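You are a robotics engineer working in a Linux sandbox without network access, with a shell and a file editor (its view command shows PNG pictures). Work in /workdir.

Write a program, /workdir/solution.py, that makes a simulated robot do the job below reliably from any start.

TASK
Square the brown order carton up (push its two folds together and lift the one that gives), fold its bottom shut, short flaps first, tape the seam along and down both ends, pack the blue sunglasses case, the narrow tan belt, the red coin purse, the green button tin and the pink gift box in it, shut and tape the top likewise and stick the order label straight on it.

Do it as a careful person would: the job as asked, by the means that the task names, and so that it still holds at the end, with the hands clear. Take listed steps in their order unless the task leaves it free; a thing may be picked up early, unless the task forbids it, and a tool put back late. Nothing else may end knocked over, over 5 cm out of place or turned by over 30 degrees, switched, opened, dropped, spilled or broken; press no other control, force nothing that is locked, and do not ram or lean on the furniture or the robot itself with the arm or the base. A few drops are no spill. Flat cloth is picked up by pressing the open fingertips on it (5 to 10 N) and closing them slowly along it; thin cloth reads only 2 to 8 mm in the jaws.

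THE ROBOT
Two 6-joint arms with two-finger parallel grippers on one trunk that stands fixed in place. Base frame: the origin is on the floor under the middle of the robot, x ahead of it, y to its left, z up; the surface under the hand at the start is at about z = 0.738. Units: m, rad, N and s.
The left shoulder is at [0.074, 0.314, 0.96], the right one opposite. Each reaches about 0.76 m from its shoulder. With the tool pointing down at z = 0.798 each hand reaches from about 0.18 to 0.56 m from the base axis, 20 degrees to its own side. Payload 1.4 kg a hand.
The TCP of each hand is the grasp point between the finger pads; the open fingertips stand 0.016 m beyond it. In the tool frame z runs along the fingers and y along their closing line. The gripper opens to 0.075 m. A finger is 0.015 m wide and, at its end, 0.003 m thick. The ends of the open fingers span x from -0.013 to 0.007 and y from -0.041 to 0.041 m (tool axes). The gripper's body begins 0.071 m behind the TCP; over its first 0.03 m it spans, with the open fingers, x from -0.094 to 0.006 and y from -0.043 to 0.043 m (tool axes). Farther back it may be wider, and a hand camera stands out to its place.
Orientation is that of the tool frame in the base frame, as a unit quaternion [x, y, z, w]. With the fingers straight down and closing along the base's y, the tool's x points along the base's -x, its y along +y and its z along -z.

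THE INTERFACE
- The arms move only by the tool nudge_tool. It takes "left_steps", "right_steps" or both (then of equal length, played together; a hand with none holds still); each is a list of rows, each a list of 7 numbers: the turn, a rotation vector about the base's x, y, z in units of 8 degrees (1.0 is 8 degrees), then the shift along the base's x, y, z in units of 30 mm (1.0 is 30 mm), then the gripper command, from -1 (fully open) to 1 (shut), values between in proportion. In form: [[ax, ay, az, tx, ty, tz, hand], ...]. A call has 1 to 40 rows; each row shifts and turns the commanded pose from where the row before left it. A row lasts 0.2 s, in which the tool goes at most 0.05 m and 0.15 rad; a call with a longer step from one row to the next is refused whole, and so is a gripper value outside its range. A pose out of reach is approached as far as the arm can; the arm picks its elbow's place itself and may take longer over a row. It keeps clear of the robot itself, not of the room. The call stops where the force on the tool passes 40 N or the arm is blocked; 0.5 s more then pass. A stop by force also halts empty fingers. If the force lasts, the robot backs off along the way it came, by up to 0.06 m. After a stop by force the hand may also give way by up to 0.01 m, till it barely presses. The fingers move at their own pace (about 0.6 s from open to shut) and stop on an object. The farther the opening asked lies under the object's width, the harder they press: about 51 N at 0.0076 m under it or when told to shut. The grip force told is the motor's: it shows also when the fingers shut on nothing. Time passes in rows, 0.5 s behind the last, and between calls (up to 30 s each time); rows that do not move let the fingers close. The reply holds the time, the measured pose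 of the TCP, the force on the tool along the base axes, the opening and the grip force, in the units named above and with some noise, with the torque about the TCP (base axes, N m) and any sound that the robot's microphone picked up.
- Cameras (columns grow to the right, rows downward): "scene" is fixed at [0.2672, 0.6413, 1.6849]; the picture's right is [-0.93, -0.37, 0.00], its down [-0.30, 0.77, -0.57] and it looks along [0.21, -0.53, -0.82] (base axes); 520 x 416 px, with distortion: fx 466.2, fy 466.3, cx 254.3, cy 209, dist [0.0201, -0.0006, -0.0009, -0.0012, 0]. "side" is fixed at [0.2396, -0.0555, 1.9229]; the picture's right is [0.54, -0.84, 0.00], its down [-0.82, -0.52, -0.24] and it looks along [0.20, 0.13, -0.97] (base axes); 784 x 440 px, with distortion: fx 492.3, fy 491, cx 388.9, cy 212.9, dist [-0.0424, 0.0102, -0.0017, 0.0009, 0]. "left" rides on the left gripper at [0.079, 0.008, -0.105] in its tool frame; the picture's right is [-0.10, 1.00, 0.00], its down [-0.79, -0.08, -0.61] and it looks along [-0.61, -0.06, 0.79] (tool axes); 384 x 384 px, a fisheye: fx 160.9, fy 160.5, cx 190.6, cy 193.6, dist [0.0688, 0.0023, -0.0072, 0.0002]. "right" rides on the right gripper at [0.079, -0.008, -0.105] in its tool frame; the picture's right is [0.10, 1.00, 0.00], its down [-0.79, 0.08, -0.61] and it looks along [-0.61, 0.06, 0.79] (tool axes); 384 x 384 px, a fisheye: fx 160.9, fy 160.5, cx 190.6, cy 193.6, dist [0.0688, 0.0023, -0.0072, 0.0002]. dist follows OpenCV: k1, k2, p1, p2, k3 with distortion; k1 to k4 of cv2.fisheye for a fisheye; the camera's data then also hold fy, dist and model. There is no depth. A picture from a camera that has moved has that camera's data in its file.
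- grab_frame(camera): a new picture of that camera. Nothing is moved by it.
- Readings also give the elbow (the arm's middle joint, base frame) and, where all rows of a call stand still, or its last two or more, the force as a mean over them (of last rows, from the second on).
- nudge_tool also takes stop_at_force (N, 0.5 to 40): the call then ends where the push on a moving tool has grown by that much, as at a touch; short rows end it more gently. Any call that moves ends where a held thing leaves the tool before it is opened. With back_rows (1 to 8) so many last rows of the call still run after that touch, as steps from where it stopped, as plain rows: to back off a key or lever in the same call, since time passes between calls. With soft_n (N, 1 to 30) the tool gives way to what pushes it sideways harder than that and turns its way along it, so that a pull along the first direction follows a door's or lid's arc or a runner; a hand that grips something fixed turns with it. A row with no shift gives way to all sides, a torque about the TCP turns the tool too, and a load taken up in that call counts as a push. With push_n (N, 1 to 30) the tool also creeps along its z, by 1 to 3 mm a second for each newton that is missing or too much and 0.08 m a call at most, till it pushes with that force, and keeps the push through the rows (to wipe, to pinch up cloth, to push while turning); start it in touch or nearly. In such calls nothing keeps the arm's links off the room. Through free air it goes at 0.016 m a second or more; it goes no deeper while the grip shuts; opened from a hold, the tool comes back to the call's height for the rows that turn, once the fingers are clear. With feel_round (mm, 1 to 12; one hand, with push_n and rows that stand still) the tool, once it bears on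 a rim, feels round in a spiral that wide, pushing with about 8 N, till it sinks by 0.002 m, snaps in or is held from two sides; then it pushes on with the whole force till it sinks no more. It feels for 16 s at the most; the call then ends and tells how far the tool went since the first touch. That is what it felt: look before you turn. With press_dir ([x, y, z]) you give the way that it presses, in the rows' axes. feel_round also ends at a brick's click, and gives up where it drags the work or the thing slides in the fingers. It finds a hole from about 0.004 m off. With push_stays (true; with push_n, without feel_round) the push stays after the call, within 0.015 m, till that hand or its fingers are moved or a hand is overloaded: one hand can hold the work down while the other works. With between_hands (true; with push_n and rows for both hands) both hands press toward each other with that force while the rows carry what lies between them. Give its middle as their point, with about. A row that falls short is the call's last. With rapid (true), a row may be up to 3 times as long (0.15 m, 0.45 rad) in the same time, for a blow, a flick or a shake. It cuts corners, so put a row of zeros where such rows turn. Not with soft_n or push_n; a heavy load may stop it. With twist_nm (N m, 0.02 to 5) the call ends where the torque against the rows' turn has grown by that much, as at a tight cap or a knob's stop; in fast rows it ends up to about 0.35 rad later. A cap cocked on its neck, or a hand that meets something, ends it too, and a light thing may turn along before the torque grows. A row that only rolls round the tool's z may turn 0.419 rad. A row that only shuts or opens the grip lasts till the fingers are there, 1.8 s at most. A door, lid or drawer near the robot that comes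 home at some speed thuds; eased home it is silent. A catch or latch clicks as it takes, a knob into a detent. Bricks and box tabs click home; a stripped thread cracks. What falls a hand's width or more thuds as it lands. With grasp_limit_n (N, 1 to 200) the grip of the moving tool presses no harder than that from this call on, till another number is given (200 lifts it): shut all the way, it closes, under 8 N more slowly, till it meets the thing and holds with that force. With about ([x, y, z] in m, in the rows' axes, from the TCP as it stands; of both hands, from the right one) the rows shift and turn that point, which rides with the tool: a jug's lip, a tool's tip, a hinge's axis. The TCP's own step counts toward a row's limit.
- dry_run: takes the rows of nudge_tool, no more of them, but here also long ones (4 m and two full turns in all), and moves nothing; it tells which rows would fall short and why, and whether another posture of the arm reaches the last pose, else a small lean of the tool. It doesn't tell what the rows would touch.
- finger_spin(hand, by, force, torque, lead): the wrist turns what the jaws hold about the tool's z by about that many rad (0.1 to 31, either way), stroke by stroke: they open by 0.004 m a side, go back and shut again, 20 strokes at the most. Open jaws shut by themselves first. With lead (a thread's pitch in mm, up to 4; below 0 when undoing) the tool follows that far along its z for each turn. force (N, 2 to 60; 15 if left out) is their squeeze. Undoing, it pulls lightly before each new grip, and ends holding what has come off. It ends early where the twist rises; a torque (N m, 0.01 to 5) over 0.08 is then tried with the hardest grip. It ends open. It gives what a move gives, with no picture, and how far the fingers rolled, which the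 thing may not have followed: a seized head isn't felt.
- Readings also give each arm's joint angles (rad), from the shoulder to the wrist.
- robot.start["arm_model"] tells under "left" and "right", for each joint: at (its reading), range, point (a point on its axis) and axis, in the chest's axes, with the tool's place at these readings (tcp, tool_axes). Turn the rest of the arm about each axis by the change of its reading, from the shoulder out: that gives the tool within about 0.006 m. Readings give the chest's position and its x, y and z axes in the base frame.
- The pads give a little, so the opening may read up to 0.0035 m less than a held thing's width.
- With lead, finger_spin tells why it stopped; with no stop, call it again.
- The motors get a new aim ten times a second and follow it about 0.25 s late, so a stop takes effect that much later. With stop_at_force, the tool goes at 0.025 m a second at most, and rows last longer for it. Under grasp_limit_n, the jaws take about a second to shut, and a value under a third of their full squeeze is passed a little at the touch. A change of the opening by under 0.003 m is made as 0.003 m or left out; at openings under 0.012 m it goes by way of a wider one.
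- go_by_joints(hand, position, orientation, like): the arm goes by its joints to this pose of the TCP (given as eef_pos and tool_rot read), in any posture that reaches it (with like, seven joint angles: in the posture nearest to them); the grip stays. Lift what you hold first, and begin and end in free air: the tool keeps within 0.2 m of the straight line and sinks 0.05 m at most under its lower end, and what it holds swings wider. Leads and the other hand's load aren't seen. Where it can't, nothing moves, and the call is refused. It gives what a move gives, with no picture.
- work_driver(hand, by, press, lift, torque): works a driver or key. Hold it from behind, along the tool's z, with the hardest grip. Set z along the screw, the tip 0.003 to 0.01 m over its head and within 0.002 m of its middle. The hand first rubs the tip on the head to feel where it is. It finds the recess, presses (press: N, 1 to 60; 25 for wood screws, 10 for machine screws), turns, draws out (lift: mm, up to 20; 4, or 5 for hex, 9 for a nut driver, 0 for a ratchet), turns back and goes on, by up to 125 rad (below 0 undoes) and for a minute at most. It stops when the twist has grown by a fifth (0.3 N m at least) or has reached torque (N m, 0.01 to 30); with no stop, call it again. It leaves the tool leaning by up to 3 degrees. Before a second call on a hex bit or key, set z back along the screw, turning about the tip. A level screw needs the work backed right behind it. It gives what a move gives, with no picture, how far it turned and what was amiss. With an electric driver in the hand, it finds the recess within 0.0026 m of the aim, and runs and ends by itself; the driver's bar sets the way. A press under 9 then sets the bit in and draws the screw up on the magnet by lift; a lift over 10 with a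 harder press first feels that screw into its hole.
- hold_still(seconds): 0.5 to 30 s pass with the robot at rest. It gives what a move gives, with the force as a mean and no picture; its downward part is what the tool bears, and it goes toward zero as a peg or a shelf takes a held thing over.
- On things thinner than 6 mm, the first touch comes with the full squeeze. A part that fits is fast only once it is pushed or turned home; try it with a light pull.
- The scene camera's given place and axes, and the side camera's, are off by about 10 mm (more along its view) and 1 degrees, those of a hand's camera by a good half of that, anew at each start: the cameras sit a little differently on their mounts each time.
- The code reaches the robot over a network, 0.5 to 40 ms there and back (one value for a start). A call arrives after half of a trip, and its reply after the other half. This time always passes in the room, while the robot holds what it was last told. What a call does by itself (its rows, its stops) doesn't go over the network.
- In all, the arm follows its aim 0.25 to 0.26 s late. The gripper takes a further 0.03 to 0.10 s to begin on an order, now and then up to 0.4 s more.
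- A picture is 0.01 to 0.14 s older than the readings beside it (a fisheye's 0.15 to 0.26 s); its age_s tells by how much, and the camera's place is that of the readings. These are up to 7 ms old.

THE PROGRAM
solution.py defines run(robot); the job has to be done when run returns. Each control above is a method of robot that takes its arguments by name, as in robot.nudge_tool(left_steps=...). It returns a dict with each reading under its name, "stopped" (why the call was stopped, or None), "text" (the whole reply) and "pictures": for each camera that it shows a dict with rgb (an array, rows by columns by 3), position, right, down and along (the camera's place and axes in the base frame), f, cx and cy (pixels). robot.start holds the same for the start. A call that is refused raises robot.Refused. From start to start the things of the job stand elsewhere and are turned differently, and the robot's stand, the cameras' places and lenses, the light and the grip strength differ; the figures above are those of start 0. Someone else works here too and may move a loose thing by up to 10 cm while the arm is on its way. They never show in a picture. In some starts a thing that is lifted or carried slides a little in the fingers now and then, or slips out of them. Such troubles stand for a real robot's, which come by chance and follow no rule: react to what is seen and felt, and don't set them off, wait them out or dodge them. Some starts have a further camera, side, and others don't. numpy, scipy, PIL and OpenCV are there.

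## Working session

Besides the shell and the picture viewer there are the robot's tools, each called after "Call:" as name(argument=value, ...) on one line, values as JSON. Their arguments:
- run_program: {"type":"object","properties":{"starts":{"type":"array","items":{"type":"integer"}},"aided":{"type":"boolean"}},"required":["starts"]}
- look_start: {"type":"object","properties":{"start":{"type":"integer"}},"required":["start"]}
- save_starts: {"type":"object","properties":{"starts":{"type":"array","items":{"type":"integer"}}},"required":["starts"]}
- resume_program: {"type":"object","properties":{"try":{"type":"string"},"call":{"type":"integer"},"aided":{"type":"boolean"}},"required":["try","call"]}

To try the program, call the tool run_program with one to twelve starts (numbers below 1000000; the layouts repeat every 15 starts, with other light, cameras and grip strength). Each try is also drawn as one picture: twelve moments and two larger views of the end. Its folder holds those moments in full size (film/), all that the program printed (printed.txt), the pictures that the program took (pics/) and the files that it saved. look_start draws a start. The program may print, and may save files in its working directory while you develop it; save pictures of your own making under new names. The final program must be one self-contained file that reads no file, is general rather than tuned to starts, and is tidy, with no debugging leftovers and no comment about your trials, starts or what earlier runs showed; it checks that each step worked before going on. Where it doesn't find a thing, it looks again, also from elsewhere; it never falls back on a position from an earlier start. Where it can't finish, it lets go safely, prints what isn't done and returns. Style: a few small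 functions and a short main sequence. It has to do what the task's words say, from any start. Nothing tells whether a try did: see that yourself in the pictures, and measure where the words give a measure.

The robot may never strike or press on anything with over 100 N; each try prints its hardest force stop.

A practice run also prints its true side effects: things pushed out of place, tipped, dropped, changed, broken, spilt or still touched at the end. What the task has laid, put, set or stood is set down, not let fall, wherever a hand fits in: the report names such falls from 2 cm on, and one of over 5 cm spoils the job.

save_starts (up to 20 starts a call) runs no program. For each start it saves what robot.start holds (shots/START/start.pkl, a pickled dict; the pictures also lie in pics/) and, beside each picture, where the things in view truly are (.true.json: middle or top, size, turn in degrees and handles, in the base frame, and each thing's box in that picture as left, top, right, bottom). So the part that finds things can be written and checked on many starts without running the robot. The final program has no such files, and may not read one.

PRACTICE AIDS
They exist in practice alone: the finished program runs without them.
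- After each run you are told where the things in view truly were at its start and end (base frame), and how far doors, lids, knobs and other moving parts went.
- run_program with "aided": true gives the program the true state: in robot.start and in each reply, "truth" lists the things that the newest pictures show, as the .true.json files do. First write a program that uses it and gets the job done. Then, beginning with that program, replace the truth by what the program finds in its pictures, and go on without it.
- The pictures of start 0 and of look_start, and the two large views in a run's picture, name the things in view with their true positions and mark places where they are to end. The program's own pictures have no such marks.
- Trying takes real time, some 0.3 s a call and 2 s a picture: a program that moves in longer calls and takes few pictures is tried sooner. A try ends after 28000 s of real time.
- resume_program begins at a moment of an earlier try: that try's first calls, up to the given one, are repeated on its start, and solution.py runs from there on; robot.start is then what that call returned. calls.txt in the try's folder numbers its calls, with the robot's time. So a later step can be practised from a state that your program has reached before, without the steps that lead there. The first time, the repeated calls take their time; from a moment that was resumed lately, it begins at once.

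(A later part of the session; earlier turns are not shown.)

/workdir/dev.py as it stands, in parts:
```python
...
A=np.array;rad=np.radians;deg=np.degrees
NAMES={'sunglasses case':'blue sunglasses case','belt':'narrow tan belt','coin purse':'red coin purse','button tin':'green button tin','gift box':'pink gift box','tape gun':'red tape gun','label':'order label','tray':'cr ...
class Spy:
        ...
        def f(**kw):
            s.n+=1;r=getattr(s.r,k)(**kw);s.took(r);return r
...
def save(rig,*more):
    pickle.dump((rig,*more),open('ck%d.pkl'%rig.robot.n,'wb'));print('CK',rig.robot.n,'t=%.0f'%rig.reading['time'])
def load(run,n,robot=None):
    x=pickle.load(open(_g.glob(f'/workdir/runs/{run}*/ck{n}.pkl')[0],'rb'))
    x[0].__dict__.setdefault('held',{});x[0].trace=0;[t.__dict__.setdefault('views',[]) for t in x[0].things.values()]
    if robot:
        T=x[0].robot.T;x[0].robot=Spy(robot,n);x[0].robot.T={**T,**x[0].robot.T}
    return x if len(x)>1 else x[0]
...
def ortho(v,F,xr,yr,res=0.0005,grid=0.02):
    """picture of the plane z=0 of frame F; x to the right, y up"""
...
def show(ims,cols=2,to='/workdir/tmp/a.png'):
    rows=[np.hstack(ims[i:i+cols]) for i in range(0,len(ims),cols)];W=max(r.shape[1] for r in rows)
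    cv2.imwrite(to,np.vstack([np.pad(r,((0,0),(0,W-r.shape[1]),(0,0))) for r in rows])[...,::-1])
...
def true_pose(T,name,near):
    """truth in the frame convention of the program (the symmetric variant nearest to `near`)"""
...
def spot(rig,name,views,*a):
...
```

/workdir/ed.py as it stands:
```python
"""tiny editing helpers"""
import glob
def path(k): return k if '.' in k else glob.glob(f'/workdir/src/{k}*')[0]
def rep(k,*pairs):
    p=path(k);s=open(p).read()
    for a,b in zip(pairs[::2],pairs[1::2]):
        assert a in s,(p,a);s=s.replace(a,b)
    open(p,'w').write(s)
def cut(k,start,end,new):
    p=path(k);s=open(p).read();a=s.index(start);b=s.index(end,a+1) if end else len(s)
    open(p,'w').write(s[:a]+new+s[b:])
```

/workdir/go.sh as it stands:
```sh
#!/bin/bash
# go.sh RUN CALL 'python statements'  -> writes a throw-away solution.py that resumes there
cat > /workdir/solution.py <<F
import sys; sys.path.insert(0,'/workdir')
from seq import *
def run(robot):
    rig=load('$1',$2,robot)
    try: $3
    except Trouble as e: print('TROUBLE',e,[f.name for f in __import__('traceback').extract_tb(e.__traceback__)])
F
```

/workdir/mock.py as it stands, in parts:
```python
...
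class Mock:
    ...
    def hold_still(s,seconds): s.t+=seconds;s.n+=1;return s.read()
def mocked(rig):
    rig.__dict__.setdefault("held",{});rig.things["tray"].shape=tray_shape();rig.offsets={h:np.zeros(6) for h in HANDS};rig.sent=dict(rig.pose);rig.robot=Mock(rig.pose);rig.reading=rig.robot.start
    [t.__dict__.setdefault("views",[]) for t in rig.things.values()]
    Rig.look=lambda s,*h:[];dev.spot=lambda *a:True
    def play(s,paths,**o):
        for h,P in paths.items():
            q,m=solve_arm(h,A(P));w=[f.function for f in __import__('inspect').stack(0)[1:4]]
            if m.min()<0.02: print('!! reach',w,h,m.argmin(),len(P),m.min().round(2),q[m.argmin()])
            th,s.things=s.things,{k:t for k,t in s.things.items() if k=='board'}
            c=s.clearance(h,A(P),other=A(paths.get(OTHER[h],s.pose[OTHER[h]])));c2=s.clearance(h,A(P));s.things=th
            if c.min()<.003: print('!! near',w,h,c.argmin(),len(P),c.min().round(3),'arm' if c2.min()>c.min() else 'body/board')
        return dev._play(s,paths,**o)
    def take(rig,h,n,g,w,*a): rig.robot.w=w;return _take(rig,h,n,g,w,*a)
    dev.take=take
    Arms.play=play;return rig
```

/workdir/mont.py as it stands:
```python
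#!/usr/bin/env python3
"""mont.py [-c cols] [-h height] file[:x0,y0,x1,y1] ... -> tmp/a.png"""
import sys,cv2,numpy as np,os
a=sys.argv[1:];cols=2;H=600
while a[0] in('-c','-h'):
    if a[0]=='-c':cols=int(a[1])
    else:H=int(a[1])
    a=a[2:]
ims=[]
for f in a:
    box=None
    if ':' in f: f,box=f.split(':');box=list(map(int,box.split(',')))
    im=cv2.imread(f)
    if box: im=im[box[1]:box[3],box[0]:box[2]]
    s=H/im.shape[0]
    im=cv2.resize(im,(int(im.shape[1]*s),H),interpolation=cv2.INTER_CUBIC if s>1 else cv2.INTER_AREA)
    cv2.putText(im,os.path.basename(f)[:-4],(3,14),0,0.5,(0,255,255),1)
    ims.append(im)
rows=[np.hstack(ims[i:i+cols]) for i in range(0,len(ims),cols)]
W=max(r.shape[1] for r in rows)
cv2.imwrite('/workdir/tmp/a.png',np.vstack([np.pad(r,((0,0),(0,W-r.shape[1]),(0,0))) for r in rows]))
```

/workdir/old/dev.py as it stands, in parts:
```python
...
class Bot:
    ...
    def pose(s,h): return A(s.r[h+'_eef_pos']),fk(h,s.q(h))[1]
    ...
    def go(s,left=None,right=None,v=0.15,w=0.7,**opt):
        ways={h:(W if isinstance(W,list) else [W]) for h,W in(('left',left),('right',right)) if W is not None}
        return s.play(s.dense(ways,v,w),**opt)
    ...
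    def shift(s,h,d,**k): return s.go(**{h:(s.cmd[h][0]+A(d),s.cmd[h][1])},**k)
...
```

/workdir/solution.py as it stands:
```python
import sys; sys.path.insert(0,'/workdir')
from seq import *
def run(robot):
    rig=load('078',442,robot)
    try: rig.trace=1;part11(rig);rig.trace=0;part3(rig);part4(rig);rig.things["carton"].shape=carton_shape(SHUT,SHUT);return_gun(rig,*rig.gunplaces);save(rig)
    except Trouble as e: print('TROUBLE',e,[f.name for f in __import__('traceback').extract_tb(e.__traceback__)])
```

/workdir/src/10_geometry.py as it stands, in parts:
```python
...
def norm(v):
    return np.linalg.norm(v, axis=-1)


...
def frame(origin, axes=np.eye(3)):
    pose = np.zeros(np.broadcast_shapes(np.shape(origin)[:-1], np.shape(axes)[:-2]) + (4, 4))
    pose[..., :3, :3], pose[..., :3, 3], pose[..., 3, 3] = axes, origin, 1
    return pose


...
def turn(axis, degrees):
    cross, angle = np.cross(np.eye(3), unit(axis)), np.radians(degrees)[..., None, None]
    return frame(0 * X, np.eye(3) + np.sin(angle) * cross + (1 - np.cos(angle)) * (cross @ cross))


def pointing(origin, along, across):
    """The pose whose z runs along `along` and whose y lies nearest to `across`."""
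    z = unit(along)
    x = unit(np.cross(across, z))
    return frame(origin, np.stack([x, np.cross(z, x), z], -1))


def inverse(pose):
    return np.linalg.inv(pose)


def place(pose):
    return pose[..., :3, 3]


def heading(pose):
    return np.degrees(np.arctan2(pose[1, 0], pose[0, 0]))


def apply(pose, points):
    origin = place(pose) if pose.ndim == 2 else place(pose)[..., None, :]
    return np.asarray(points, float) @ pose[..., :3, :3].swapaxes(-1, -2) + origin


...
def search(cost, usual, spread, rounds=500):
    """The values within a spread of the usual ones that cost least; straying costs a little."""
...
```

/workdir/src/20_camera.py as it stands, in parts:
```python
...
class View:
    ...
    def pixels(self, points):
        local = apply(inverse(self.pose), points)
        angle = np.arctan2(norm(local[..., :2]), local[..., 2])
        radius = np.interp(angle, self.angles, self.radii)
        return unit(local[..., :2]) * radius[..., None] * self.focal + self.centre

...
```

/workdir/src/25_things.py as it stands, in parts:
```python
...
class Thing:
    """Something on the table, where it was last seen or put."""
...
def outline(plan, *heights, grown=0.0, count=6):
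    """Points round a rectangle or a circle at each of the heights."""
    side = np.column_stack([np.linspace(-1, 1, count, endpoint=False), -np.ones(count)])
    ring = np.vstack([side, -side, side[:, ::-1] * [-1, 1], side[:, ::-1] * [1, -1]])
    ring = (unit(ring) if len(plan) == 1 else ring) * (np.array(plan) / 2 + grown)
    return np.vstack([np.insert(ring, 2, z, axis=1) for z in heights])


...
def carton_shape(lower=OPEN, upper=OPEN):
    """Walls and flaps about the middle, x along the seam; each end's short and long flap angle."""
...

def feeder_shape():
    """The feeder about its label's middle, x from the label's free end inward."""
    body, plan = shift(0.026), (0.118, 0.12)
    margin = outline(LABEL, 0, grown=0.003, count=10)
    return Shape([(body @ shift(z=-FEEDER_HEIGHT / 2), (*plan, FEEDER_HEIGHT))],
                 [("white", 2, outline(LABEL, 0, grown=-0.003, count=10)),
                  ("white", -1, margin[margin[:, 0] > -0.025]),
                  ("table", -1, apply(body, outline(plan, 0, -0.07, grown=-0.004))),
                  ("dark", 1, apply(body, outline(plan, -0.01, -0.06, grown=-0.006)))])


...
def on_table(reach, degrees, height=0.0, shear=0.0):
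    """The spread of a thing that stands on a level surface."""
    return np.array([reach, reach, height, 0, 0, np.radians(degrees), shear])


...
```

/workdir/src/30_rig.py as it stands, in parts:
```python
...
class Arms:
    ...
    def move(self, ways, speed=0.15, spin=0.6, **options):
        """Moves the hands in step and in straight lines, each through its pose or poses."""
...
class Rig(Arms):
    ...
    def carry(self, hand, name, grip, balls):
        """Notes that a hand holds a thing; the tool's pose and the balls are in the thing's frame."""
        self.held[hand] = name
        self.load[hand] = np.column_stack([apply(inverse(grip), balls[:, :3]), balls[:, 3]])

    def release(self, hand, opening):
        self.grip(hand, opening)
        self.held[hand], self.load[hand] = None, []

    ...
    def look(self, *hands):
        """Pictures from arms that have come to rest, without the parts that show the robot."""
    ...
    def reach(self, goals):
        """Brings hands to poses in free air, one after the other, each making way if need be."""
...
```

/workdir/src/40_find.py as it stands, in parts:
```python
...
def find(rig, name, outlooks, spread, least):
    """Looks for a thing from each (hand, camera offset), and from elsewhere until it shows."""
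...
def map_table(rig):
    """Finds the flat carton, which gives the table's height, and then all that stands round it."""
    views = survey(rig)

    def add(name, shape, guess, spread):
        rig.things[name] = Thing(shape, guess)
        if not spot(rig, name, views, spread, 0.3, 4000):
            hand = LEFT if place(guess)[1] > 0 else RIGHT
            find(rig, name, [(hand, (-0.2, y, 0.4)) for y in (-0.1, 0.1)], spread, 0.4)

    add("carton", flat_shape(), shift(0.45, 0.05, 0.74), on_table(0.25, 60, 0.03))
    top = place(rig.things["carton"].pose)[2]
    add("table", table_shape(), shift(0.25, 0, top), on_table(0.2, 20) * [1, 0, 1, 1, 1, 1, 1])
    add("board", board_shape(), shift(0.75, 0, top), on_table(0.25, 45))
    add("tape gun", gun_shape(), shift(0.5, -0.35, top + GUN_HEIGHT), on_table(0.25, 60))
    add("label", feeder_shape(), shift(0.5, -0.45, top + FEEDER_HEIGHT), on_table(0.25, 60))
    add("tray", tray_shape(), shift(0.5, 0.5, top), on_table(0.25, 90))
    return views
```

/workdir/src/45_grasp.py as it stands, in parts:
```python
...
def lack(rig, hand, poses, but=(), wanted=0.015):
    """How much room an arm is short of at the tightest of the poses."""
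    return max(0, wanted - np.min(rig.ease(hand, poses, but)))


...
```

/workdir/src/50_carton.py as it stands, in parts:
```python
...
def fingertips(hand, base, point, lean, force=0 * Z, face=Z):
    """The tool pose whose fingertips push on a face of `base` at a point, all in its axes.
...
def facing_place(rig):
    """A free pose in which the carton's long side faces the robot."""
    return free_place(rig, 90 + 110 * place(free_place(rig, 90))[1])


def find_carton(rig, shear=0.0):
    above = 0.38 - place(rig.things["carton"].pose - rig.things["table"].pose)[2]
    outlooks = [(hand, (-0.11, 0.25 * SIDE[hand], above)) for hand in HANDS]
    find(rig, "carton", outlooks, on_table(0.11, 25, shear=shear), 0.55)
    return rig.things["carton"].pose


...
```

Call:
resume_program(try="078_start17", call=442, aided=true)

```text
start 17: the program ran to its end; ended at 1056 s after 89 calls; force stops 0; side effects: none; picture: runs/079_start17/film.png
truly, at the start (base frame, m): brown order carton middle [0.393, 0.117, 0.738], turned -79.0 degrees; blue sunglasses case middle [0.454, 0.428, 0.757], turned 132.0 degrees; brown order carton inside top [0.349, 0.109, 0.824], turned -79.0 degrees; narrow tan belt middle [0.422, 0.337, 0.754], turned 129.0 degrees; red coin purse middle [0.495, 0.513, 0.752], turned 134.0 degrees; green button tin middle [0.359, 0.415, 0.751], turned 149.0 degrees; pink gift box middle [0.555, 0.439, 0.755], turned 123.0 degrees; order label middle [0.429, -0.47, 0.811], turned -97.0 degrees; brown order carton back bottom flap middle [0.332, -0.067, 0.747], turned to 0.0 degrees (shut 90.0, open 0.0); brown order carton front bottom flap middle [0.301, 0.099, 0.738], turned to 0.0 degrees (shut 90.0, open 0.0); brown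 order carton left bottom flap middle [0.298, 0.135, 0.744], turned to 0.0 degrees (shut 90.0, open 0.0); brown order carton back wall middle [0.425, -0.05, 0.747], turned to 178.0 degrees (shut 90.0, open 0.0); brown order carton left wall middle [0.387, 0.151, 0.744], turned to 2.0 degrees (shut 90.0, open 0.0); brown order carton back top flap middle [0.517, -0.033, 0.747], turned to 0.0 degrees (shut 90.0, open 0.0); brown order carton front top flap middle [0.486, 0.134, 0.738], turned to 0.0 degrees (shut 90.0, open 0.0); brown order carton left top flap middle [0.475, 0.168, 0.744], turned to 0.0 degrees (shut 90.0, open 0.0)
truly, at the end (base frame, m): brown order carton middle [0.477, 0.106, 0.788], turned -25.0 degrees; blue sunglasses case middle [0.47, 0.056, 0.76], turned 156.0 degrees; brown order carton inside top [0.44, 0.027, 0.744], turned -25.0 degrees; narrow tan belt middle [0.477, -0.034, 0.757], turned 165.0 degrees; red coin purse middle [0.472, 0.055, 0.789], turned 156.0 degrees; green button tin middle [0.469, -0.03, 0.782], turned 57.0 degrees; pink gift box middle [0.419, -0.01, 0.754], turned 158.0 degrees; order label middle [0.429, -0.47, 0.811], turned -97.0 degrees; brown order carton front top flap middle [0.458, 0.067, 0.839], turned to 90.3 degrees (shut 90.0, open 0.0); brown order carton right top flap middle [0.513, -0.009, 0.835], turned to 90.0 degrees (shut 90.0, open 0.0); brown order carton back top flap middle [0.427, -0.015, 0.839], turned to 90.2 degrees (shut 90.0, open 0.0); brown order carton left top flap middle [0.372, 0.061, 0.833], turned to 93.0 degrees (shut 90.0, open 0.0); red tape gun middle [0.407, -0.331, 0.765], turned -3.0 degrees; brown order carton front bottom flap middle [0.458, 0.067, 0.738], turned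 to 90.0 degrees (shut 90.0, open 0.0); brown order carton right wall middle [0.553, -0.026, 0.788], turned to 87.7 degrees (shut 90.0, open 0.0); brown order carton left wall middle [0.332, 0.078, 0.788], turned to 87.7 degrees (shut 90.0, open 0.0)
truly, parts that move: brown order carton back bottom flap turns from 90 (shut) to 0 (open) degrees: 0 at the start, 0 to 90.2 on the way, 90.1 at the end; brown order carton front bottom flap turns from 90 (shut) to 0 (open) degrees: 0 at the start, 0 to 90.2 on the way, 90 at the end; brown order carton left bottom flap turns from 90 (shut) to 0 (open) degrees: 0 at the start, 0 to 90 on the way, 89.7 at the end; brown order carton back wall turns from 90 (shut) to 0 (open) degrees: 178 at the start, 92.2 to 178 on the way, 92.3 at the end; brown order carton left wall turns from 90 (shut) to 0 (open) degrees: 2 at the start, 2 to 87.8 on the way, 87.7 at the end; brown order carton back top flap turns from 90 (shut) to 0 (open) degrees: 0 at the start, 0 to 90.3 on the way, 90.2 at the end; brown order carton front top flap turns from 90 (shut) to 0 (open) degrees: 0 at the start, 0 to 90.3 on the way, 90.3 at the end; brown order carton left top flap turns from 90 (shut) to 0 (open) degrees: 0 at the start, 0 to 152.7 on the way, 93 at the end
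443 _go2 L[2 1 0] R[1 0 1] | bbf=90 ltf=93 lw=87 rtf=60 [0.479, 0.106, 0.788] -25.0 90 
444 _go2 L[-4  2 -1] R[3 1 1] | bbf=90 ltf=93 rbf=89 rtf=60 [0.479, 0.106, 0.788] -25.0 90 
445 fold_over_tuck L[ 2  1 12] R[1 1 0] | bbf=90 fbf=90 rbf=89 rtf=112 [0.479, 0.106, 0.788] -25.0 90 
446 fold_over_tuck L[ 0  0 14] R[ 2 -3  6] | bbf=90 btf=82 ltf=93 rbf=89 rtf=112 [0.479, 0.106, 0.788] -25.0 90 
447 fold_over_tuck L[ 2 -2  0] R[ 3 -2  7] | bbf=90 btf=82 ltf=93 rbf=89 rtf=89 [0.479, 0.106, 0.788] -25.0 90 
448 fold_over_tuck L[ 1 -2  0] R[ 2 -2 15] | bbf=90 btf=90 ltf=93 rbf=89 rtf=90 [0.477, 0.106, 0.788] -25.0 90 
449 _go2 L[0 0 1] R[ 4 -2 14] | bbf=90 btf=90 ltf=93 rbf=89 rtf=90 [0.477, 0.106, 0.788] -25.0 90 
450 sweep L[-1  1  6] R[ 3 -1 14] | bbf=90 btf=90 fbf=90 ftf=85 ltf=93 rtf=90 [0.477, 0.106, 0.788] -25.0 90 
452 sweep L[-1  0  0] R[2 1 0] | bbf=90 btf=53 fbf=90 ftf=51 ltf=93 lw=87 rtf=88 [0.477, 0.106, 0.788] -25.0 90 
453 fold_long_flaps L[ 1 -1 -2] R[1 0 0] | bbf=90 btf=53 fbf=90 ftf=51 ltf=93 lw=87 rtf=88 [0.477, 0.106, 0.788] -25.0 90 
453 long L[ 1 -1 -2] R[1 0 0] | bbf=90 btf=53 fbf=90 ftf=51 ltf=93 lw=87 rtf=88 [0.477, 0.106, 0.788] -25.0 90 
454 _go2 L[1 0 0] R[ 1  2 -1] | bbf=90 btf=53 ftf=51 ltf=93 lw=87 rtf=88 [0.477, 0.106, 0.788] -25.0 90 
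457 _go2 L[0 0 0] R[ 0  0 -1] | btf=53 fbf=90 ftf=51 lbf=89 ltf=93 lw=87 rtf=88 [0.477, 0.106, 0.788] -25.0 90 
  see 459 carton 0.70  [0.439 0.018] 154  moved 2 err [3 2 0] [-0.  -0.  -0.4]
CK 459 t=912
  see 465 tape gun 0.77  [ 0.391 -0.335] -4  moved 5 err [-4  0  0] [0.  0.  0.1]
  see 479 tape gun 0.72  [ 0.339 -0.313] 63  moved 3 err [ 0 -2  0] [0.  0.  1.9]
484 gun L[1 0 0] R[ 0 -1 -6] | btf=53 ftf=51 ltf=93 lw=87 rtf=88 [0.477, 0.106, 0.788] -25.0 90 roller [-107  200  -14] lam 96 tilt 57 inhand [ 3  2 -3] [-91 -14  -1] Ltip [114 -81 195]
CK 484 t=952
  # 490 ['heard: rip']
  # 491 ['heard: rip, snap, rip']
  # 493 ['heard: rip']
  # 496 ['heard: rip']
  # 499 ['heard: rip, rip, rip']
  # 500 ['heard: rip, rip']
  # 503 ['heard: rip']
  # 507 ['heard: rip']
  # 508 ['heard: snap, rip, snap, rip, snap, rip, rip']
  # 510 ['heard: snap']
511 taped L[ 0  0 -1] R[ 1  1 -5] | btf=90 fbf=90 ftf=90 ltf=93 lw=87 rtf=90 [0.477, 0.106, 0.788] -25.0 90 roller [193   3  43] lam 25 tilt 0 inhand [10 -4  0] [-84 -23   0] Ltip [-19 -50  44]
CK 512 t=1019
  see 523 tape gun 0.75  [ 0.341 -0.312] 64  moved 2 
CK 531 t=1056
```

```bash
cd /workdir && grep -h "heard" runs/06[0-6]_start17/printed.txt | head -60; ./py mont.py -c 2 -h 560 runs/079_start17/v/0512.png:150,100,400,300 runs/079_start17/film/11*.png; ls runs/079_start17/film
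```

```text
  # 169 ['heard: rip']
  # 172 ['heard: rip']
  # 173 ['heard: rip, rip']
  # 176 ['heard: rip, rip']
  # 177 ['heard: rip, rip']
  # 180 ['heard: rip']
  # 181 ['heard: rip']
  # 184 ['heard: rip']
  # 185 ['heard: rip']
  # 187 ['heard: snap']
  # 169 ['heard: rip']
  # 172 ['heard: rip']
  # 174 ['heard: rip, rip']
  # 177 ['heard: rip, rip']
  # 178 ['heard: rip']
  # 181 ['heard: rip']
  # 182 ['heard: rip']
  # 185 ['heard: rip']
  # 186 ['heard: rip']
  # 188 ['heard: snap']
  # 185 ['heard: rip']
  # 186 ['heard: rip']
  # 189 ['heard: snap']
  # 169 ['heard: rip']
  # 172 ['heard: rip']
  # 174 ['heard: rip, rip']
  # 177 ['heard: rip, rip']
  # 178 ['heard: rip']
  # 181 ['heard: rip']
  # 182 ['heard: rip']
  # 185 ['heard: rip']
  # 186 ['heard: snap, rip']
  # 188 ['heard: snap']
00_792s.png
01_839s.png
02_839s.png
03_884s.png
04_884s.png
05_932s.png
06_932s.png
07_983s.png
08_983s.png
09_1019s.png
10_1019s.png
11_1056s.png
```

View /workdir/tmp/a.png

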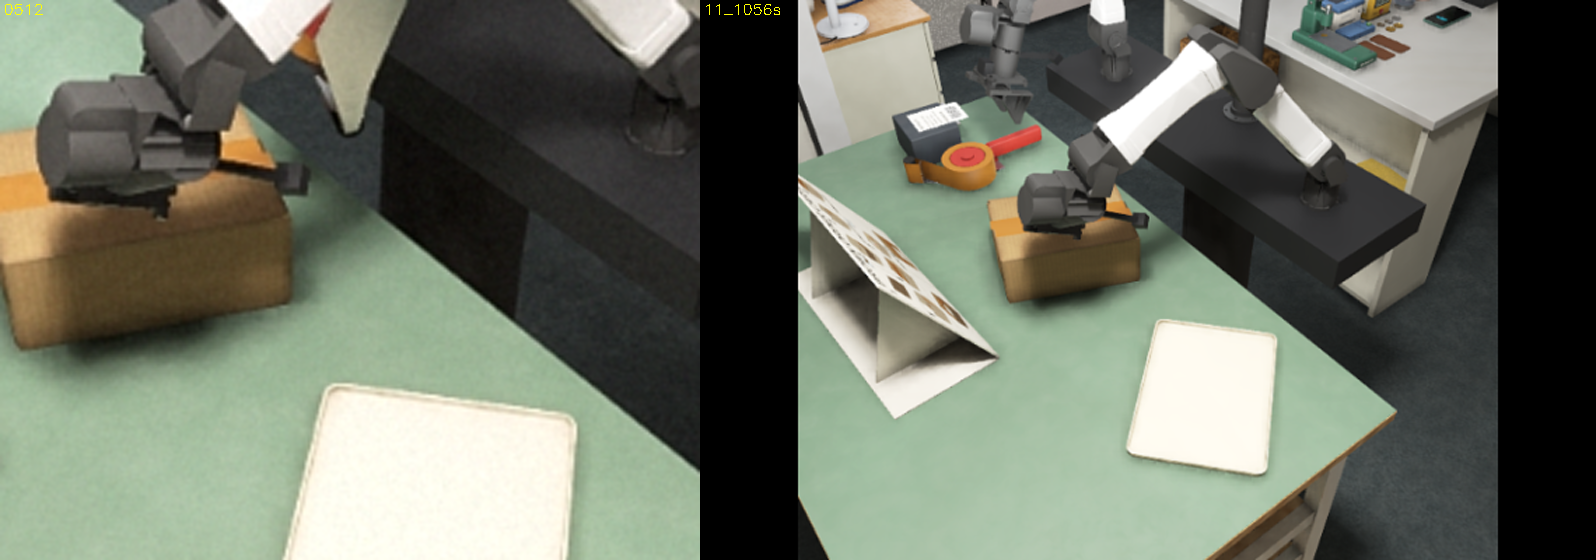

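```bash
cd /workdir && ./go.sh 079 531 'c=rig.things["carton"];bring_carton(rig,facing_place(rig),7);st(rig,"back");inspect(rig);save(rig)'
```

```text
(no output)
```

Call:
resume_program(try="079_start17", call=531, aided=true)

```text
start 17: the program ran to its end; ended at 1109 s after 28 calls; force stops 0; side effects: none; picture: runs/080_start17/film.png
truly, at the start (base frame, m): brown order carton middle [0.393, 0.117, 0.738], turned -79.0 degrees; blue sunglasses case middle [0.454, 0.428, 0.757], turned 132.0 degrees; brown order carton inside top [0.349, 0.109, 0.824], turned -79.0 degrees; narrow tan belt middle [0.422, 0.337, 0.754], turned 129.0 degrees; red coin purse middle [0.495, 0.513, 0.752], turned 134.0 degrees; green button tin middle [0.359, 0.415, 0.751], turned 149.0 degrees; pink gift box middle [0.555, 0.439, 0.755], turned 123.0 degrees; order label middle [0.429, -0.47, 0.811], turned -97.0 degrees; brown order carton back bottom flap middle [0.332, -0.067, 0.747], turned to 0.0 degrees (shut 90.0, open 0.0); brown order carton front bottom flap middle [0.301, 0.099, 0.738], turned to 0.0 degrees (shut 90.0, open 0.0); brown order carton left bottom flap middle [0.298, 0.135, 0.744], turned to 0.0 degrees (shut 90.0, open 0.0); brown order carton back wall middle [0.425, -0.05, 0.747], turned to 178.0 degrees (shut 90.0, open 0.0); brown order carton left wall middle [0.387, 0.151, 0.744], turned to 2.0 degrees (shut 90.0, open 0.0); brown order carton back top flap middle [0.517, -0.033, 0.747], turned to 0.0 degrees (shut 90.0, open 0.0); brown order carton front top flap middle [0.486, 0.134, 0.738], turned to 0.0 degrees (shut 90.0, open 0.0); brown order carton left top flap middle [0.475, 0.168, 0.744], turned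 to 0.0 degrees (shut 90.0, open 0.0)
truly, at the end (base frame, m): brown order carton middle [0.529, 0.034, 0.788], turned -88.0 degrees; blue sunglasses case middle [0.482, 0.018, 0.76], turned 93.0 degrees; brown order carton inside top [0.442, 0.031, 0.744], turned -88.0 degrees; narrow tan belt middle [0.405, -0.029, 0.757], turned 102.0 degrees; red coin purse middle [0.482, 0.015, 0.789], turned 93.0 degrees; green button tin middle [0.405, -0.02, 0.782], turned -6.0 degrees; pink gift box middle [0.4, 0.033, 0.754], turned 94.0 degrees; order label middle [0.429, -0.47, 0.811], turned -97.0 degrees; brown order carton right top flap middle [0.443, -0.051, 0.835], turned to 90.0 degrees (shut 90.0, open 0.0); brown order carton right wall middle [0.446, -0.094, 0.788], turned to 87.7 degrees (shut 90.0, open 0.0); brown order carton back top flap middle [0.399, 0.024, 0.839], turned to 90.2 degrees (shut 90.0, open 0.0); brown order carton front top flap middle [0.486, 0.033, 0.839], turned to 90.3 degrees (shut 90.0, open 0.0); brown order carton right bottom flap middle [0.443, -0.051, 0.741], turned to 89.7 degrees (shut 90.0, open 0.0); brown order carton back wall middle [0.356, 0.023, 0.788], turned to 92.3 degrees (shut 90.0, open 0.0); red tape gun middle [0.407, -0.331, 0.765], turned -3.0 degrees; brown order carton back bottom flap middle [0.399, 0.024, 0.738], turned to 90.0 degrees (shut 90.0, open 0.0)
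truly, parts that move: brown order carton back bottom flap turns from 90 (shut) to 0 (open) degrees: 0 at the start, 0 to 90.1 on the way, 90 at the end; brown order carton front bottom flap turns from 90 (shut) to 0 (open) degrees: 0 at the start, 0 to 90.1 on the way, 90 at the end; brown order carton left bottom flap turns from 90 (shut) to 0 (open) degrees: 0 at the start, 0 to 0 on the way, 0 at the end; brown order carton back wall turns from 90 (shut) to 0 (open) degrees: 178 at the start, 92.2 to 178 on the way, 92.3 at the end; brown order carton left wall turns from 90 (shut) to 0 (open) degrees: 2 at the start, 2 to 87.8 on the way, 87.7 at the end; brown order carton back top flap turns from 90 (shut) to 0 (open) degrees: 0 at the start, 0 to 90.3 on the way, 90.2 at the end; brown order carton front top flap turns from 90 (shut) to 0 (open) degrees: 0 at the start, 0 to 90.3 on the way, 90.3 at the end; brown order carton left top flap turns from 90 (shut) to 0 (open) degrees: 0 at the start, 0 to 93 on the way, 92.9 at the end
  see 537 carton 0.86  [0.438 0.018] 154  moved 1 err [3 1 0] [-0.  -0.  -0.1]
  see 548 carton 0.82  [0.435 0.02 ] 91  moved 5 err [-1  2  0] [-0.  -0.  -0.6]
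548 back L[ 0  0 -1] R[-1  0  0] | btf=90 ftf=90 ltf=92 lw=87 rbf=89 rtf=90 [0.529, 0.034, 0.788] -88.0 90 
CK 559 t=1109
```

View /workdir/runs/080_start17/tape.png

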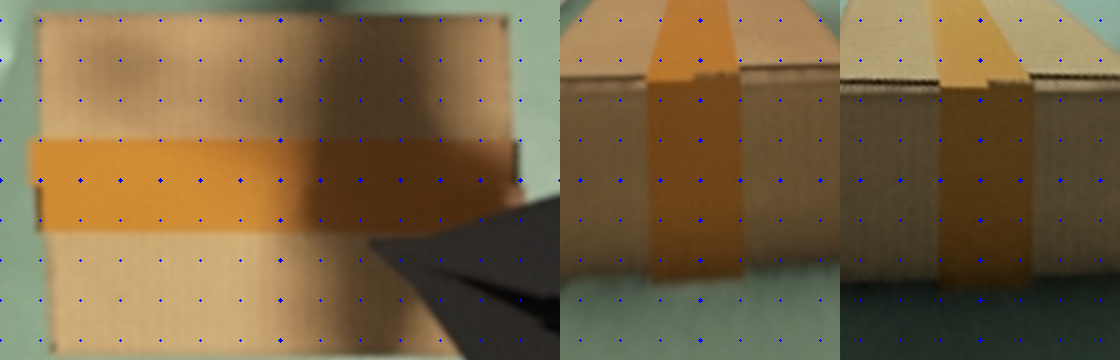

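```bash
cd /workdir && for f in $(grep -l "lab(" runs/*/solution.py); do echo "== $f"; cat $f | tail -22 | cut -c1-220; tail -12 $(dirname $f)/printed.txt | cut -c1-200; done 2>/dev/null | tail -90; ls pics | head -20
```

```text
== runs/047_start4/solution.py
import sys; sys.path.insert(0,'/workdir')
from exp import *
def run(robot):
    rig=load('008',25,robot);l=rig.robot.T['order label'];print(l)
    L=frame(l['centre'])@turn(Z,l['yaw']+90)
    s=max((1,-1),key=lambda s:solve_arm(RIGHT,lab(L,20,0,0,s))[1]);print(s)
    def rep(tag):
        ft(rig,tag);print(rig.robot.now.get('order label'))
    rig.opening[RIGHT]=.03
    rig.swing({RIGHT:lab(L,20,.04,.08,s)});rig.move({RIGHT:lab(L,20,.035,0,s)});rig.true_up(RIGHT)
    rig.move({RIGHT:lab(L,20,0,0,s)},.05);rig.look(RIGHT);save(rig,L,s)
    rig.grip({RIGHT:0});rep('shut');rig.look(RIGHT)
    for d in (.03,.07,.11):
        rig.move({RIGHT:lab(L,20,d,0.002,s)},.04);rep(d)
        if d!=.07:rig.look(RIGHT)
    rig.move({RIGHT:lab(L,30,.11,0.1,s)},.08);rep('up');rig.look(RIGHT);save(rig,L,s)
CK 30
31 shut e [1 2 7] [ 1 -1  1] F [-2 -1  4] T [ 0.1 -0.   0. ] gap 0.1
{'name': 'order label', 'centre': [0.55, -0.458, 0.82], 'size': [0.076, 0.114, 0.0], 'yaw': -74.0, 'tilt': 0, 'foot_top_z': [0.814, 0.827]}
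33 0.03 e [ 0  1 -1] [0 0 0] F [1 0 0] T [ 0. -0. -0.] gap 0.1
{'name': 'order label', 'centre': [0.517, -0.466, 0.824], 'size': [0.076, 0.114, 0.0], 'yaw': -75.0, 'tilt': 31, 'foot_top_z': [0.805, 0.843]}
35 0.07 e [ 1 -1 -1] [0 0 0] F [ 3  0 -2] T [-0. -0. -0.] gap 0.1
{'name': 'order label', 'centre': [0.483, -0.478, 0.812], 'size': [0.076, 0.114, 0.0], 'yaw': -75.0, 'tilt': 7, 'foot_top_z': [0.804, 0.821]}
36 0.11 e [ 1 -1 -1] [0 0 0] F [ 0  0 -2] T [-0.  0. -0.] gap 0.1
{'name': 'order label', 'centre': [0.438, -0.491, 0.79], 'size': [0.076, 0.114, 0.0], 'yaw': -75.0, 'tilt': 33, 'foot_top_z': [0.762, 0.819]}
38 up e [0 1 0] [1 0 0] F [ 0  0 -1] T [ 0. -0.  0.] gap 0.1
{'name': 'order label', 'centre': [0.431, -0.491, 0.884], 'size': [0.076, 0.114, 0.0], 'yaw': -75.0, 'tilt': 42, 'foot_top_z': [0.848, 0.92]}
CK 39
== runs/048_start4/solution.py
import sys; sys.path.insert(0,'/workdir')
from exp import *
def run(robot):
    rig,L,s=load('047',39,robot)
    def rep(tag):
        ft(rig,tag);t=rig.robot.now.get('order label');print(t and (t['centre'],t['yaw'],t['tilt'],t['foot_top_z']))
    L=shift(.48,-.03,.753)@turn(Z,30)
    rig.move({RIGHT:lab(L,35,0,.16,s)});
    rig.opening[LEFT]=0
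    pr=lambda x,z,f:bearing_on(LEFT,tip(frame(apply(L,[x,0,z]))@turn(Z,-40)@turn(Y,-25)@pointing([0,0,0],-Z,Y)),-f*Z)
    rig.swing({LEFT:pr(0,.15,0)@shift(0,0.05,-.02)})
    for d,z in ((-.015,.08),(-.005,.06),(0,.04),(0,.02),(0,.006)):
        rig.move({RIGHT:lab(L,35,d,z,s)},.05);rep(z)
    rig.look(LEFT);save(rig,L,s)
    rig.grip({RIGHT:.008});rep('open')
    for d in (.015,.04):
        rig.move({RIGHT:lab(L,35,d,.008,s)},.03);rep(d)
    rig.move({RIGHT:lab(L,35,.06,.05,s)},.05);rep('up');rig.look(LEFT)
    rig.move({LEFT:[pr(0,.02,0),pr(0,0,6)]},.08);rep('press');rig.move({LEFT:pr(0,.06,0)});rig.look(LEFT);rep('end')
48 open e [1 1 5] [1 0 0] F [0 0 1] T [ 0.1 -0.   0. ] gap 8.2
([0.484, -0.029, 0.76], -60.0, 1, [0.753, 0.767])
49 0.015 e [ 0  0 -1] [0 0 0] F [ 1  1 -1] T [-0.  0.  0.] gap 8.2
([0.471, -0.038, 0.758], -63.0, 6, [0.753, 0.763])
50 0.04 e [ 0 -1 -1] [0 0 0] F [ 0  2 -2] T [ 0.  0. -0.] gap 8.2
([0.452, -0.053, 0.758], -66.0, 7, [0.753, 0.763])
51 up e [ 1 -2  1] [0 0 0] F [ 1  1 -3] T [ 0. -0.  0.] gap 8.2
([0.428, -0.073, 0.78], -71.0, 48, [0.753, 0.807])
53 press e [ 1 -2  1] [0 0 0] F [ 1  0 -2] T [0. 0. 0.] gap 8.2
([0.428, -0.073, 0.78], -71.0, 44, [0.753, 0.807])
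55 end e [ 1 -2  1] [0 0 0] F [ 1  1 -2] T [-0. -0. -0.] gap 8.2
([0.429, -0.073, 0.78], -71.0, 41, [0.753, 0.808])
== runs/049_start4/solution.py
import sys; sys.path.insert(0,'/workdir')
from exp import *
def run(robot):
    rig,L,s=load('048',47,robot)
    def rep(tag):
        t=rig.robot.now.get('order label');print(tag,rig.force(RIGHT).round(),rig.force(LEFT).round(),t and (t['centre'],t['yaw'],t['tilt'],t['foot_top_z']))
    pr=lambda x,z,f:bearing_on(LEFT,tip(frame(apply(L,[x,0,z]))@turn(Z,-40)@turn(Y,-25)@pointing([0,0,0],-Z,Y)),-f*Z)
    rig.move({RIGHT:lab(L,35,0,.012,s),LEFT:pr(.012,.03,0)},.08);rig.move({LEFT:pr(.012,0,8)},.04);rep('hold')
    rig.grip({RIGHT:.008});rep('open')
    for d in (.01,.02,.03,.04):
        rig.move({RIGHT:lab(L,35,d,.012,s)},.02);rep(d)
    rig.move({RIGHT:lab(L,35,.1,.05,s)},.05);rep('up')
    rig.move({LEFT:pr(0,.05,0)});rig.look(LEFT);rep('free')
    for x in(-.015,-.045):
        rig.move({LEFT:[pr(x,.02,0),pr(x,0,6),pr(x,0,6),pr(x,.02,0)]},.06);rep(x)
    rig.move({LEFT:pr(0,.05,0)});rig.look(LEFT);rep('end')
hold [ 3.  3. -4.] [-2.  1. 14.] ([0.484, -0.03, 0.761], -62.0, 1, [0.749, 0.773])
open [1. 2. 1.] [-2.  2. 14.] ([0.483, -0.03, 0.76], -62.0, 1, [0.749, 0.771])
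0.01 [ 1. -1. -2.] [-3.  2. 14.] ([0.481, -0.031, 0.755], -62.0, 1, [0.749, 0.76])
0.02 [ 1.  1. -2.] [-2.  2. 14.] ([0.481, -0.031, 0.752], -62.0, 1, [0.749, 0.755])
0.03 [-1. -0. -1.] [-2.  1. 14.] ([0.481, -0.031, 0.752], -62.0, 1, [0.749, 0.755])
0.04 [-1.  1. -2.] [-2.  2. 14.] ([0.481, -0.031, 0.752], -62.0, 1, [0.749, 0.754])
up [ 1.  0. -1.] [-2.  2. 15.] ([0.481, -0.031, 0.751], -62.0, 1, [0.749, 0.754])
free [ 1.  1. -2.] [-0.  1. -1.] ([0.481, -0.031, 0.753], -62.0, 0, [0.753, 0.753])
-0.015 [-0.  0. -1.] [ 1. -0. -2.] ([0.481, -0.031, 0.753], -62.0, 0, [0.753, 0.753])
-0.045 [ 0.  0. -2.] [-1.  0. -1.] ([0.481, -0.031, 0.753], -62.0, 0, [0.753, 0.753])
end [ 1.  1. -2.] [-2.  1. -0.] ([0.481, -0.031, 0.753], -62.0, 0, [0.753, 0.753])
```

```bash
cd /workdir && ./py - <<'E'
from dev import *
rig=load('080',559)
B=rig.things['board'].pose@turn(Y,-70)@shift(.21)@turn(Z,-90)
import glob
V=[pickle.load(open(f,'rb')) for f in sorted(glob.glob('runs/057_start17/v/00[0-3]*.pkl'))]
def sc(v):
    p=v.pixels(apply(B,outline((.42,.42),0,count=1)));ok=(norm(p-192)<185).all()
    return ok*cv2.contourArea(cv2.convexHull(p.astype(np.float32)))
V.sort(key=sc)
show([ortho(v,B,(-.22,.22),(-.22,.22),.0007,0) for v in V[-2:]])
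for s in (15,16,17,20,21,22,24,25,26,28,29):
    r=pickle.load(open(f'tmp/rig{s}.pkl','rb'));print(s,*['%s %s %.0f'%(k[:5],place(t.pose)[:2],heading(t.pose)) for k,t in r.things.items() if k in('label','tape gun','table','board')])
E
ls runs/047_start4/v
```

```text
15 table [0.327 0.   ] -2 board [0.775 0.105] -4 tape  [ 0.5   -0.348] -1 label [ 0.489 -0.507] -11
16 table [0.241 0.   ] -6 board [ 0.659 -0.155] 7 tape  [ 0.375 -0.455] -12 label [ 0.453 -0.646] 16
17 table [0.216 0.   ] -2 board [ 0.661 -0.058] -1 tape  [ 0.396 -0.324] -0 label [ 0.416 -0.476] -7
20 table [0.256 0.   ] 3 board [0.712 0.009] 5 tape  [ 0.454 -0.359] 12 label [ 0.463 -0.537] -14
21 table [0.303 0.   ] 8 board [0.73  0.184] -2 tape  [ 0.519 -0.164] 10 label [ 0.575 -0.326] 39
22 table [0.311 0.   ] -5 board [ 0.739 -0.018] -23 tape  [ 0.475 -0.313] -3 label [ 0.555 -0.476] -30
24 table [0.26 0.  ] -4 board [ 0.705 -0.01 ] -18 tape  [ 0.423 -0.271] -2 label [ 0.37  -0.442] 9
25 table [0.235 0.   ] -1 board [0.691 0.042] 6 tape  [ 0.405 -0.264] 1 label [ 0.46  -0.405] -9
26 table [0.34 0.  ] 0 board [0.794 0.05 ] -13 tape  [ 0.531 -0.237] 0 label [ 0.617 -0.435] 35
28 table [0.358 0.   ] -2 board [0.804 0.014] -2 tape  [ 0.535 -0.293] -2 label [ 0.546 -0.454] -1
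29 table [0.246 0.   ] -5 board [ 0.706 -0.162] 6 tape  [ 0.446 -0.395] -3 label [ 0.47  -0.566] 6
0028.pkl
0028.png
0030.pkl
0030.png
0032.pkl
0032.png
0034.pkl
0034.png
0037.pkl
0037.png
0039.pkl
0039.png
```

View /workdir/tmp/a.png

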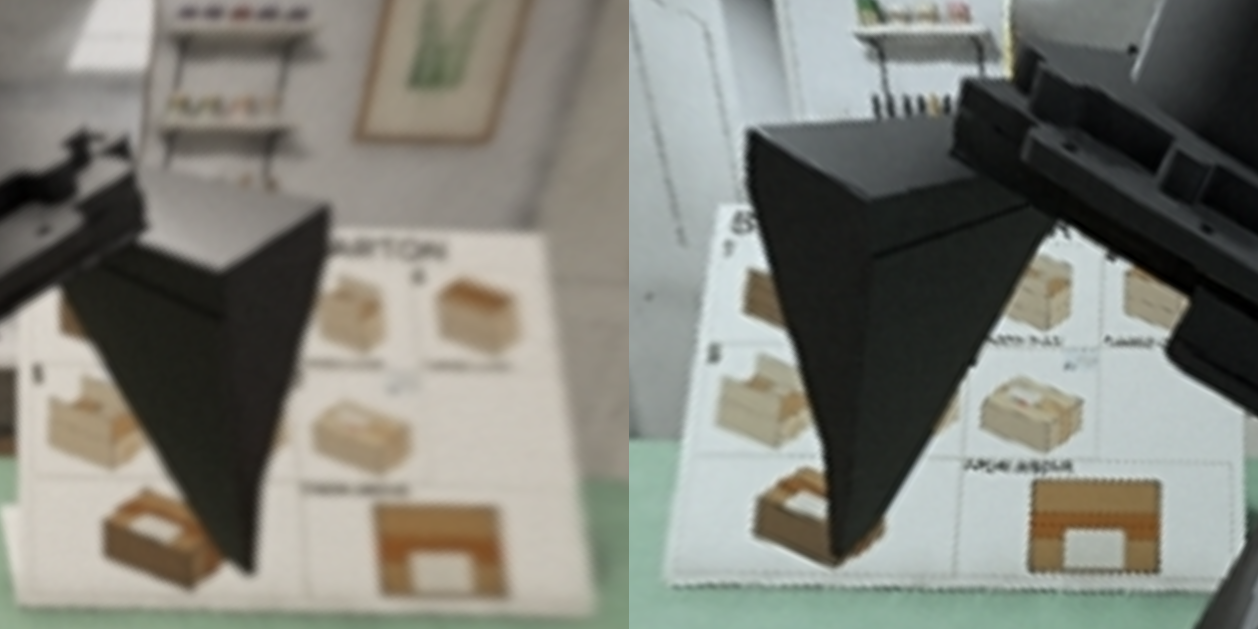

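```bash
cd /workdir && cat > src/80_label.py <<'E'
# ---------------------------------------------------------------- the label

PINCHED = shift(0.014 - LABEL[0] / 2)
DROOPING = PINCHED @ turn(Y, 45) @ inverse(PINCHED)
PEELING = shift([0, -0.03, -0.05, -0.05], 0, [0, 0.01, 0.05, 0.12])
LAYING = shift([0.036, 0.036, 0.018, 0.006, 0], 0, [0.1, 0.077, 0.057, 0.034, 0.013])


def pinching(tilt, yaw, side):
    """A grip on the label's free end, in the label's frame."""
    return (PINCHED @ turn(Y, tilt) @ turn(Z, yaw) @ pointing(0 * X, X, side * Z)
            @ inverse(FINGERTIP))


def label_place(rig):
    """The middle of the near top flap."""
    return rig.things["carton"].pose @ TOP @ shift(0, 0.041)


def peel_label(rig):
    """Draws the label off its feeder. Returns the grip for laying it down."""
    def cost(tilt, yaw, side):
        grip = pinching(tilt, yaw, side)
        return (lack(rig, RIGHT, feeder.pose @ [grip @ BACK, *(PEELING @ grip)], ["label feeder"], 0.02)
                + lack(rig, RIGHT, label_place(rig) @ LAYING[:-1] @ pinching(35, yaw, side)))

    feeder, rig.opening[RIGHT] = rig.things["label feeder"], 0.035
    find(rig, "label feeder", [(RIGHT, (-0.12, y, 0.18)) for y in (-0.08, 0.1)], on_table(0.11, 30), 0.5)
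    choices = [search(cost, (25, 0, side), (20, 50, 0)) for side in (-1, 1)]
    tilt, yaw, side = min(choices, key=lambda values: cost(*values))
    take(rig, RIGHT, "label feeder", pinching(tilt, yaw, side), 0)
    rig.move({RIGHT: feeder.pose @ PEELING @ pinching(tilt, yaw, side)}, 0.04)
    grip = pinching(35, yaw, side)
    rig.carry(RIGHT, "label", grip, np.insert(apply(DROOPING, outline(LABEL, 0)), 3, 0.005, axis=1))
    return grip


def stick_label(rig, grip):
    """Lays the label down from its far end, holds it while the fingers leave, and presses it on."""
    def dabbing(x, y, height, press=0):
        return fingertips(LEFT, target, (x, y, height), turn(Z, 200) @ turn(Y, -25), -press * Z)

    hovering = label_place(rig) @ LAYING[0]
    rig.reach({RIGHT: hovering @ grip})
    label = rig.things["label"] = Thing(label_shape(DROOPING), hovering)
    rig.opening[LEFT] = 0
    outlooks = [(LEFT, (x, 0.14, 0.17)) for x in (-0.06, 0.06)]
    spot(rig, "carton", find(rig, "label", outlooks, on_table(0.02, 12), 0.5), on_table(0.11, 25), 0.55)
    target = label_place(rig)
    rig.go(LEFT, dabbing(0.1, 0, 0.05))
    rig.move({RIGHT: target @ LAYING @ inverse(label.pose) @ hovering @ grip}, 0.04)
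    rig.move({LEFT: [dabbing(0.015, 0, 0.03), dabbing(0.015, 0, 0, 8)]}, 0.06)
    rig.release(RIGHT, 0.008)
    rig.move({RIGHT: target @ shift([-0.04, -0.1], 0, [0, 0.05]) @ inverse(target) @ rig.pose[RIGHT]}, 0.025)
    spots = [(0.015, 0), *itertools.product(np.linspace(0.048, -0.048, 7), (0, -0.026, 0.026))]
    rig.move({LEFT: [dabbing(*spot, *step) for spot in spots
                     for step in ((0.015, 0), (0, 7), (0, 7), (0, 7), (0.015, 0), (0.015, 0))]})
    label.shape, label.pose = label_shape(), target
    find(rig, "label", outlooks, on_table(0.03, 20), 0.5)


E
./py - <<'E'
from ed import *
rep('25','def feeder_shape():','''def label_shape(pose=np.eye(4)):
    return Shape([(pose, (*LABEL, 0))],
                 [("white", weight, apply(pose, outline(LABEL, 0, grown=-0.003 * weight, count=10)))
                  for weight in (1, -1)])


def feeder_shape():''')
rep('40','add("label", ','add("label feeder", ')
rep('dev.py',"'label':'order label'","'label':'order label','label feeder':'order label'","x[0].trace=0;","x[0].trace=0;fixkeys(x[0]);","def load(","def fixkeys(r):\n    if 'label feeder' not in r.things: r.things['label feeder']=r.things.pop('label')\ndef load(")
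rep('mock.py','def mocked(rig):\n','def mocked(rig):\n    fixkeys(rig)\n')
E
cat > tmp/w.py <<'E'
from mock import *
import seq,dev
seq.snap=seq.save=seq.st=lambda *a:0
for s in map(int,sys.argv[1:] or (15,16,17,20,21,22,24,25,26,28,29)):
    rig=mocked(pickle.load(open(f'tmp/rig{s}.pkl','rb')));print('==',s)
    c=rig.things['carton']=Thing(carton_shape(SHUT,SHUT),np.eye(4));c.pose=facing_place(rig);rig.opening=dict.fromkeys(HANDS,0)
    try: find_carton(rig);g=peel_label(rig);P=inverse(rig.things['label feeder'].pose)@rig.pose[RIGHT];print('tilt %.0f yaw %.0f side %d'%(deg(np.arctan(P[0,1]/P[2,1])),deg(np.arcsin(P[1,2])),np.sign(P[2,1])));stick_label(rig,g)
    except Trouble as e: print('TROUBLE',e,[f.name for f in __import__('traceback').extract_tb(e.__traceback__)])
E
./py tmp/w.py
```

```text
== 15
tilt 25 yaw 1 side 1
== 16
tilt 25 yaw -0 side 1
== 17
tilt 29 yaw 5 side 1
== 20
tilt 25 yaw -0 side 1
== 21
tilt 25 yaw -0 side 1
== 22
tilt 25 yaw -0 side 1
== 24
tilt 41 yaw -8 side 1
== 25
tilt 28 yaw 13 side 1
== 26
tilt 25 yaw 0 side 1
== 28
tilt 25 yaw -0 side 1
== 29
tilt 25 yaw 0 side 1
```

```bash
cd /workdir && cat >> seq.py <<'E'
def lb(rig,tag):
    t=rig.robot.T['order label'];C=true_pose(rig.robot.T,'carton',rig.things['carton'].pose)@TOP
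    print(tag,(apply(inverse(C),t['centre'])*1000).round(),'yaw %.0f'%((t['yaw']-heading(C))%180-90),'tilt',t['tilt'],t['foot_top_z'])
def part12(rig):
    rig.labelgrip=peel_label(rig);rig.look(RIGHT);lb(rig,'peeled');save(rig)
def part13(rig):
    stick_label(rig,rig.labelgrip);lb(rig,'stuck');save(rig)
E
./go.sh 080 559 'part12(rig);part13(rig)'
```

```text
(no output)
```

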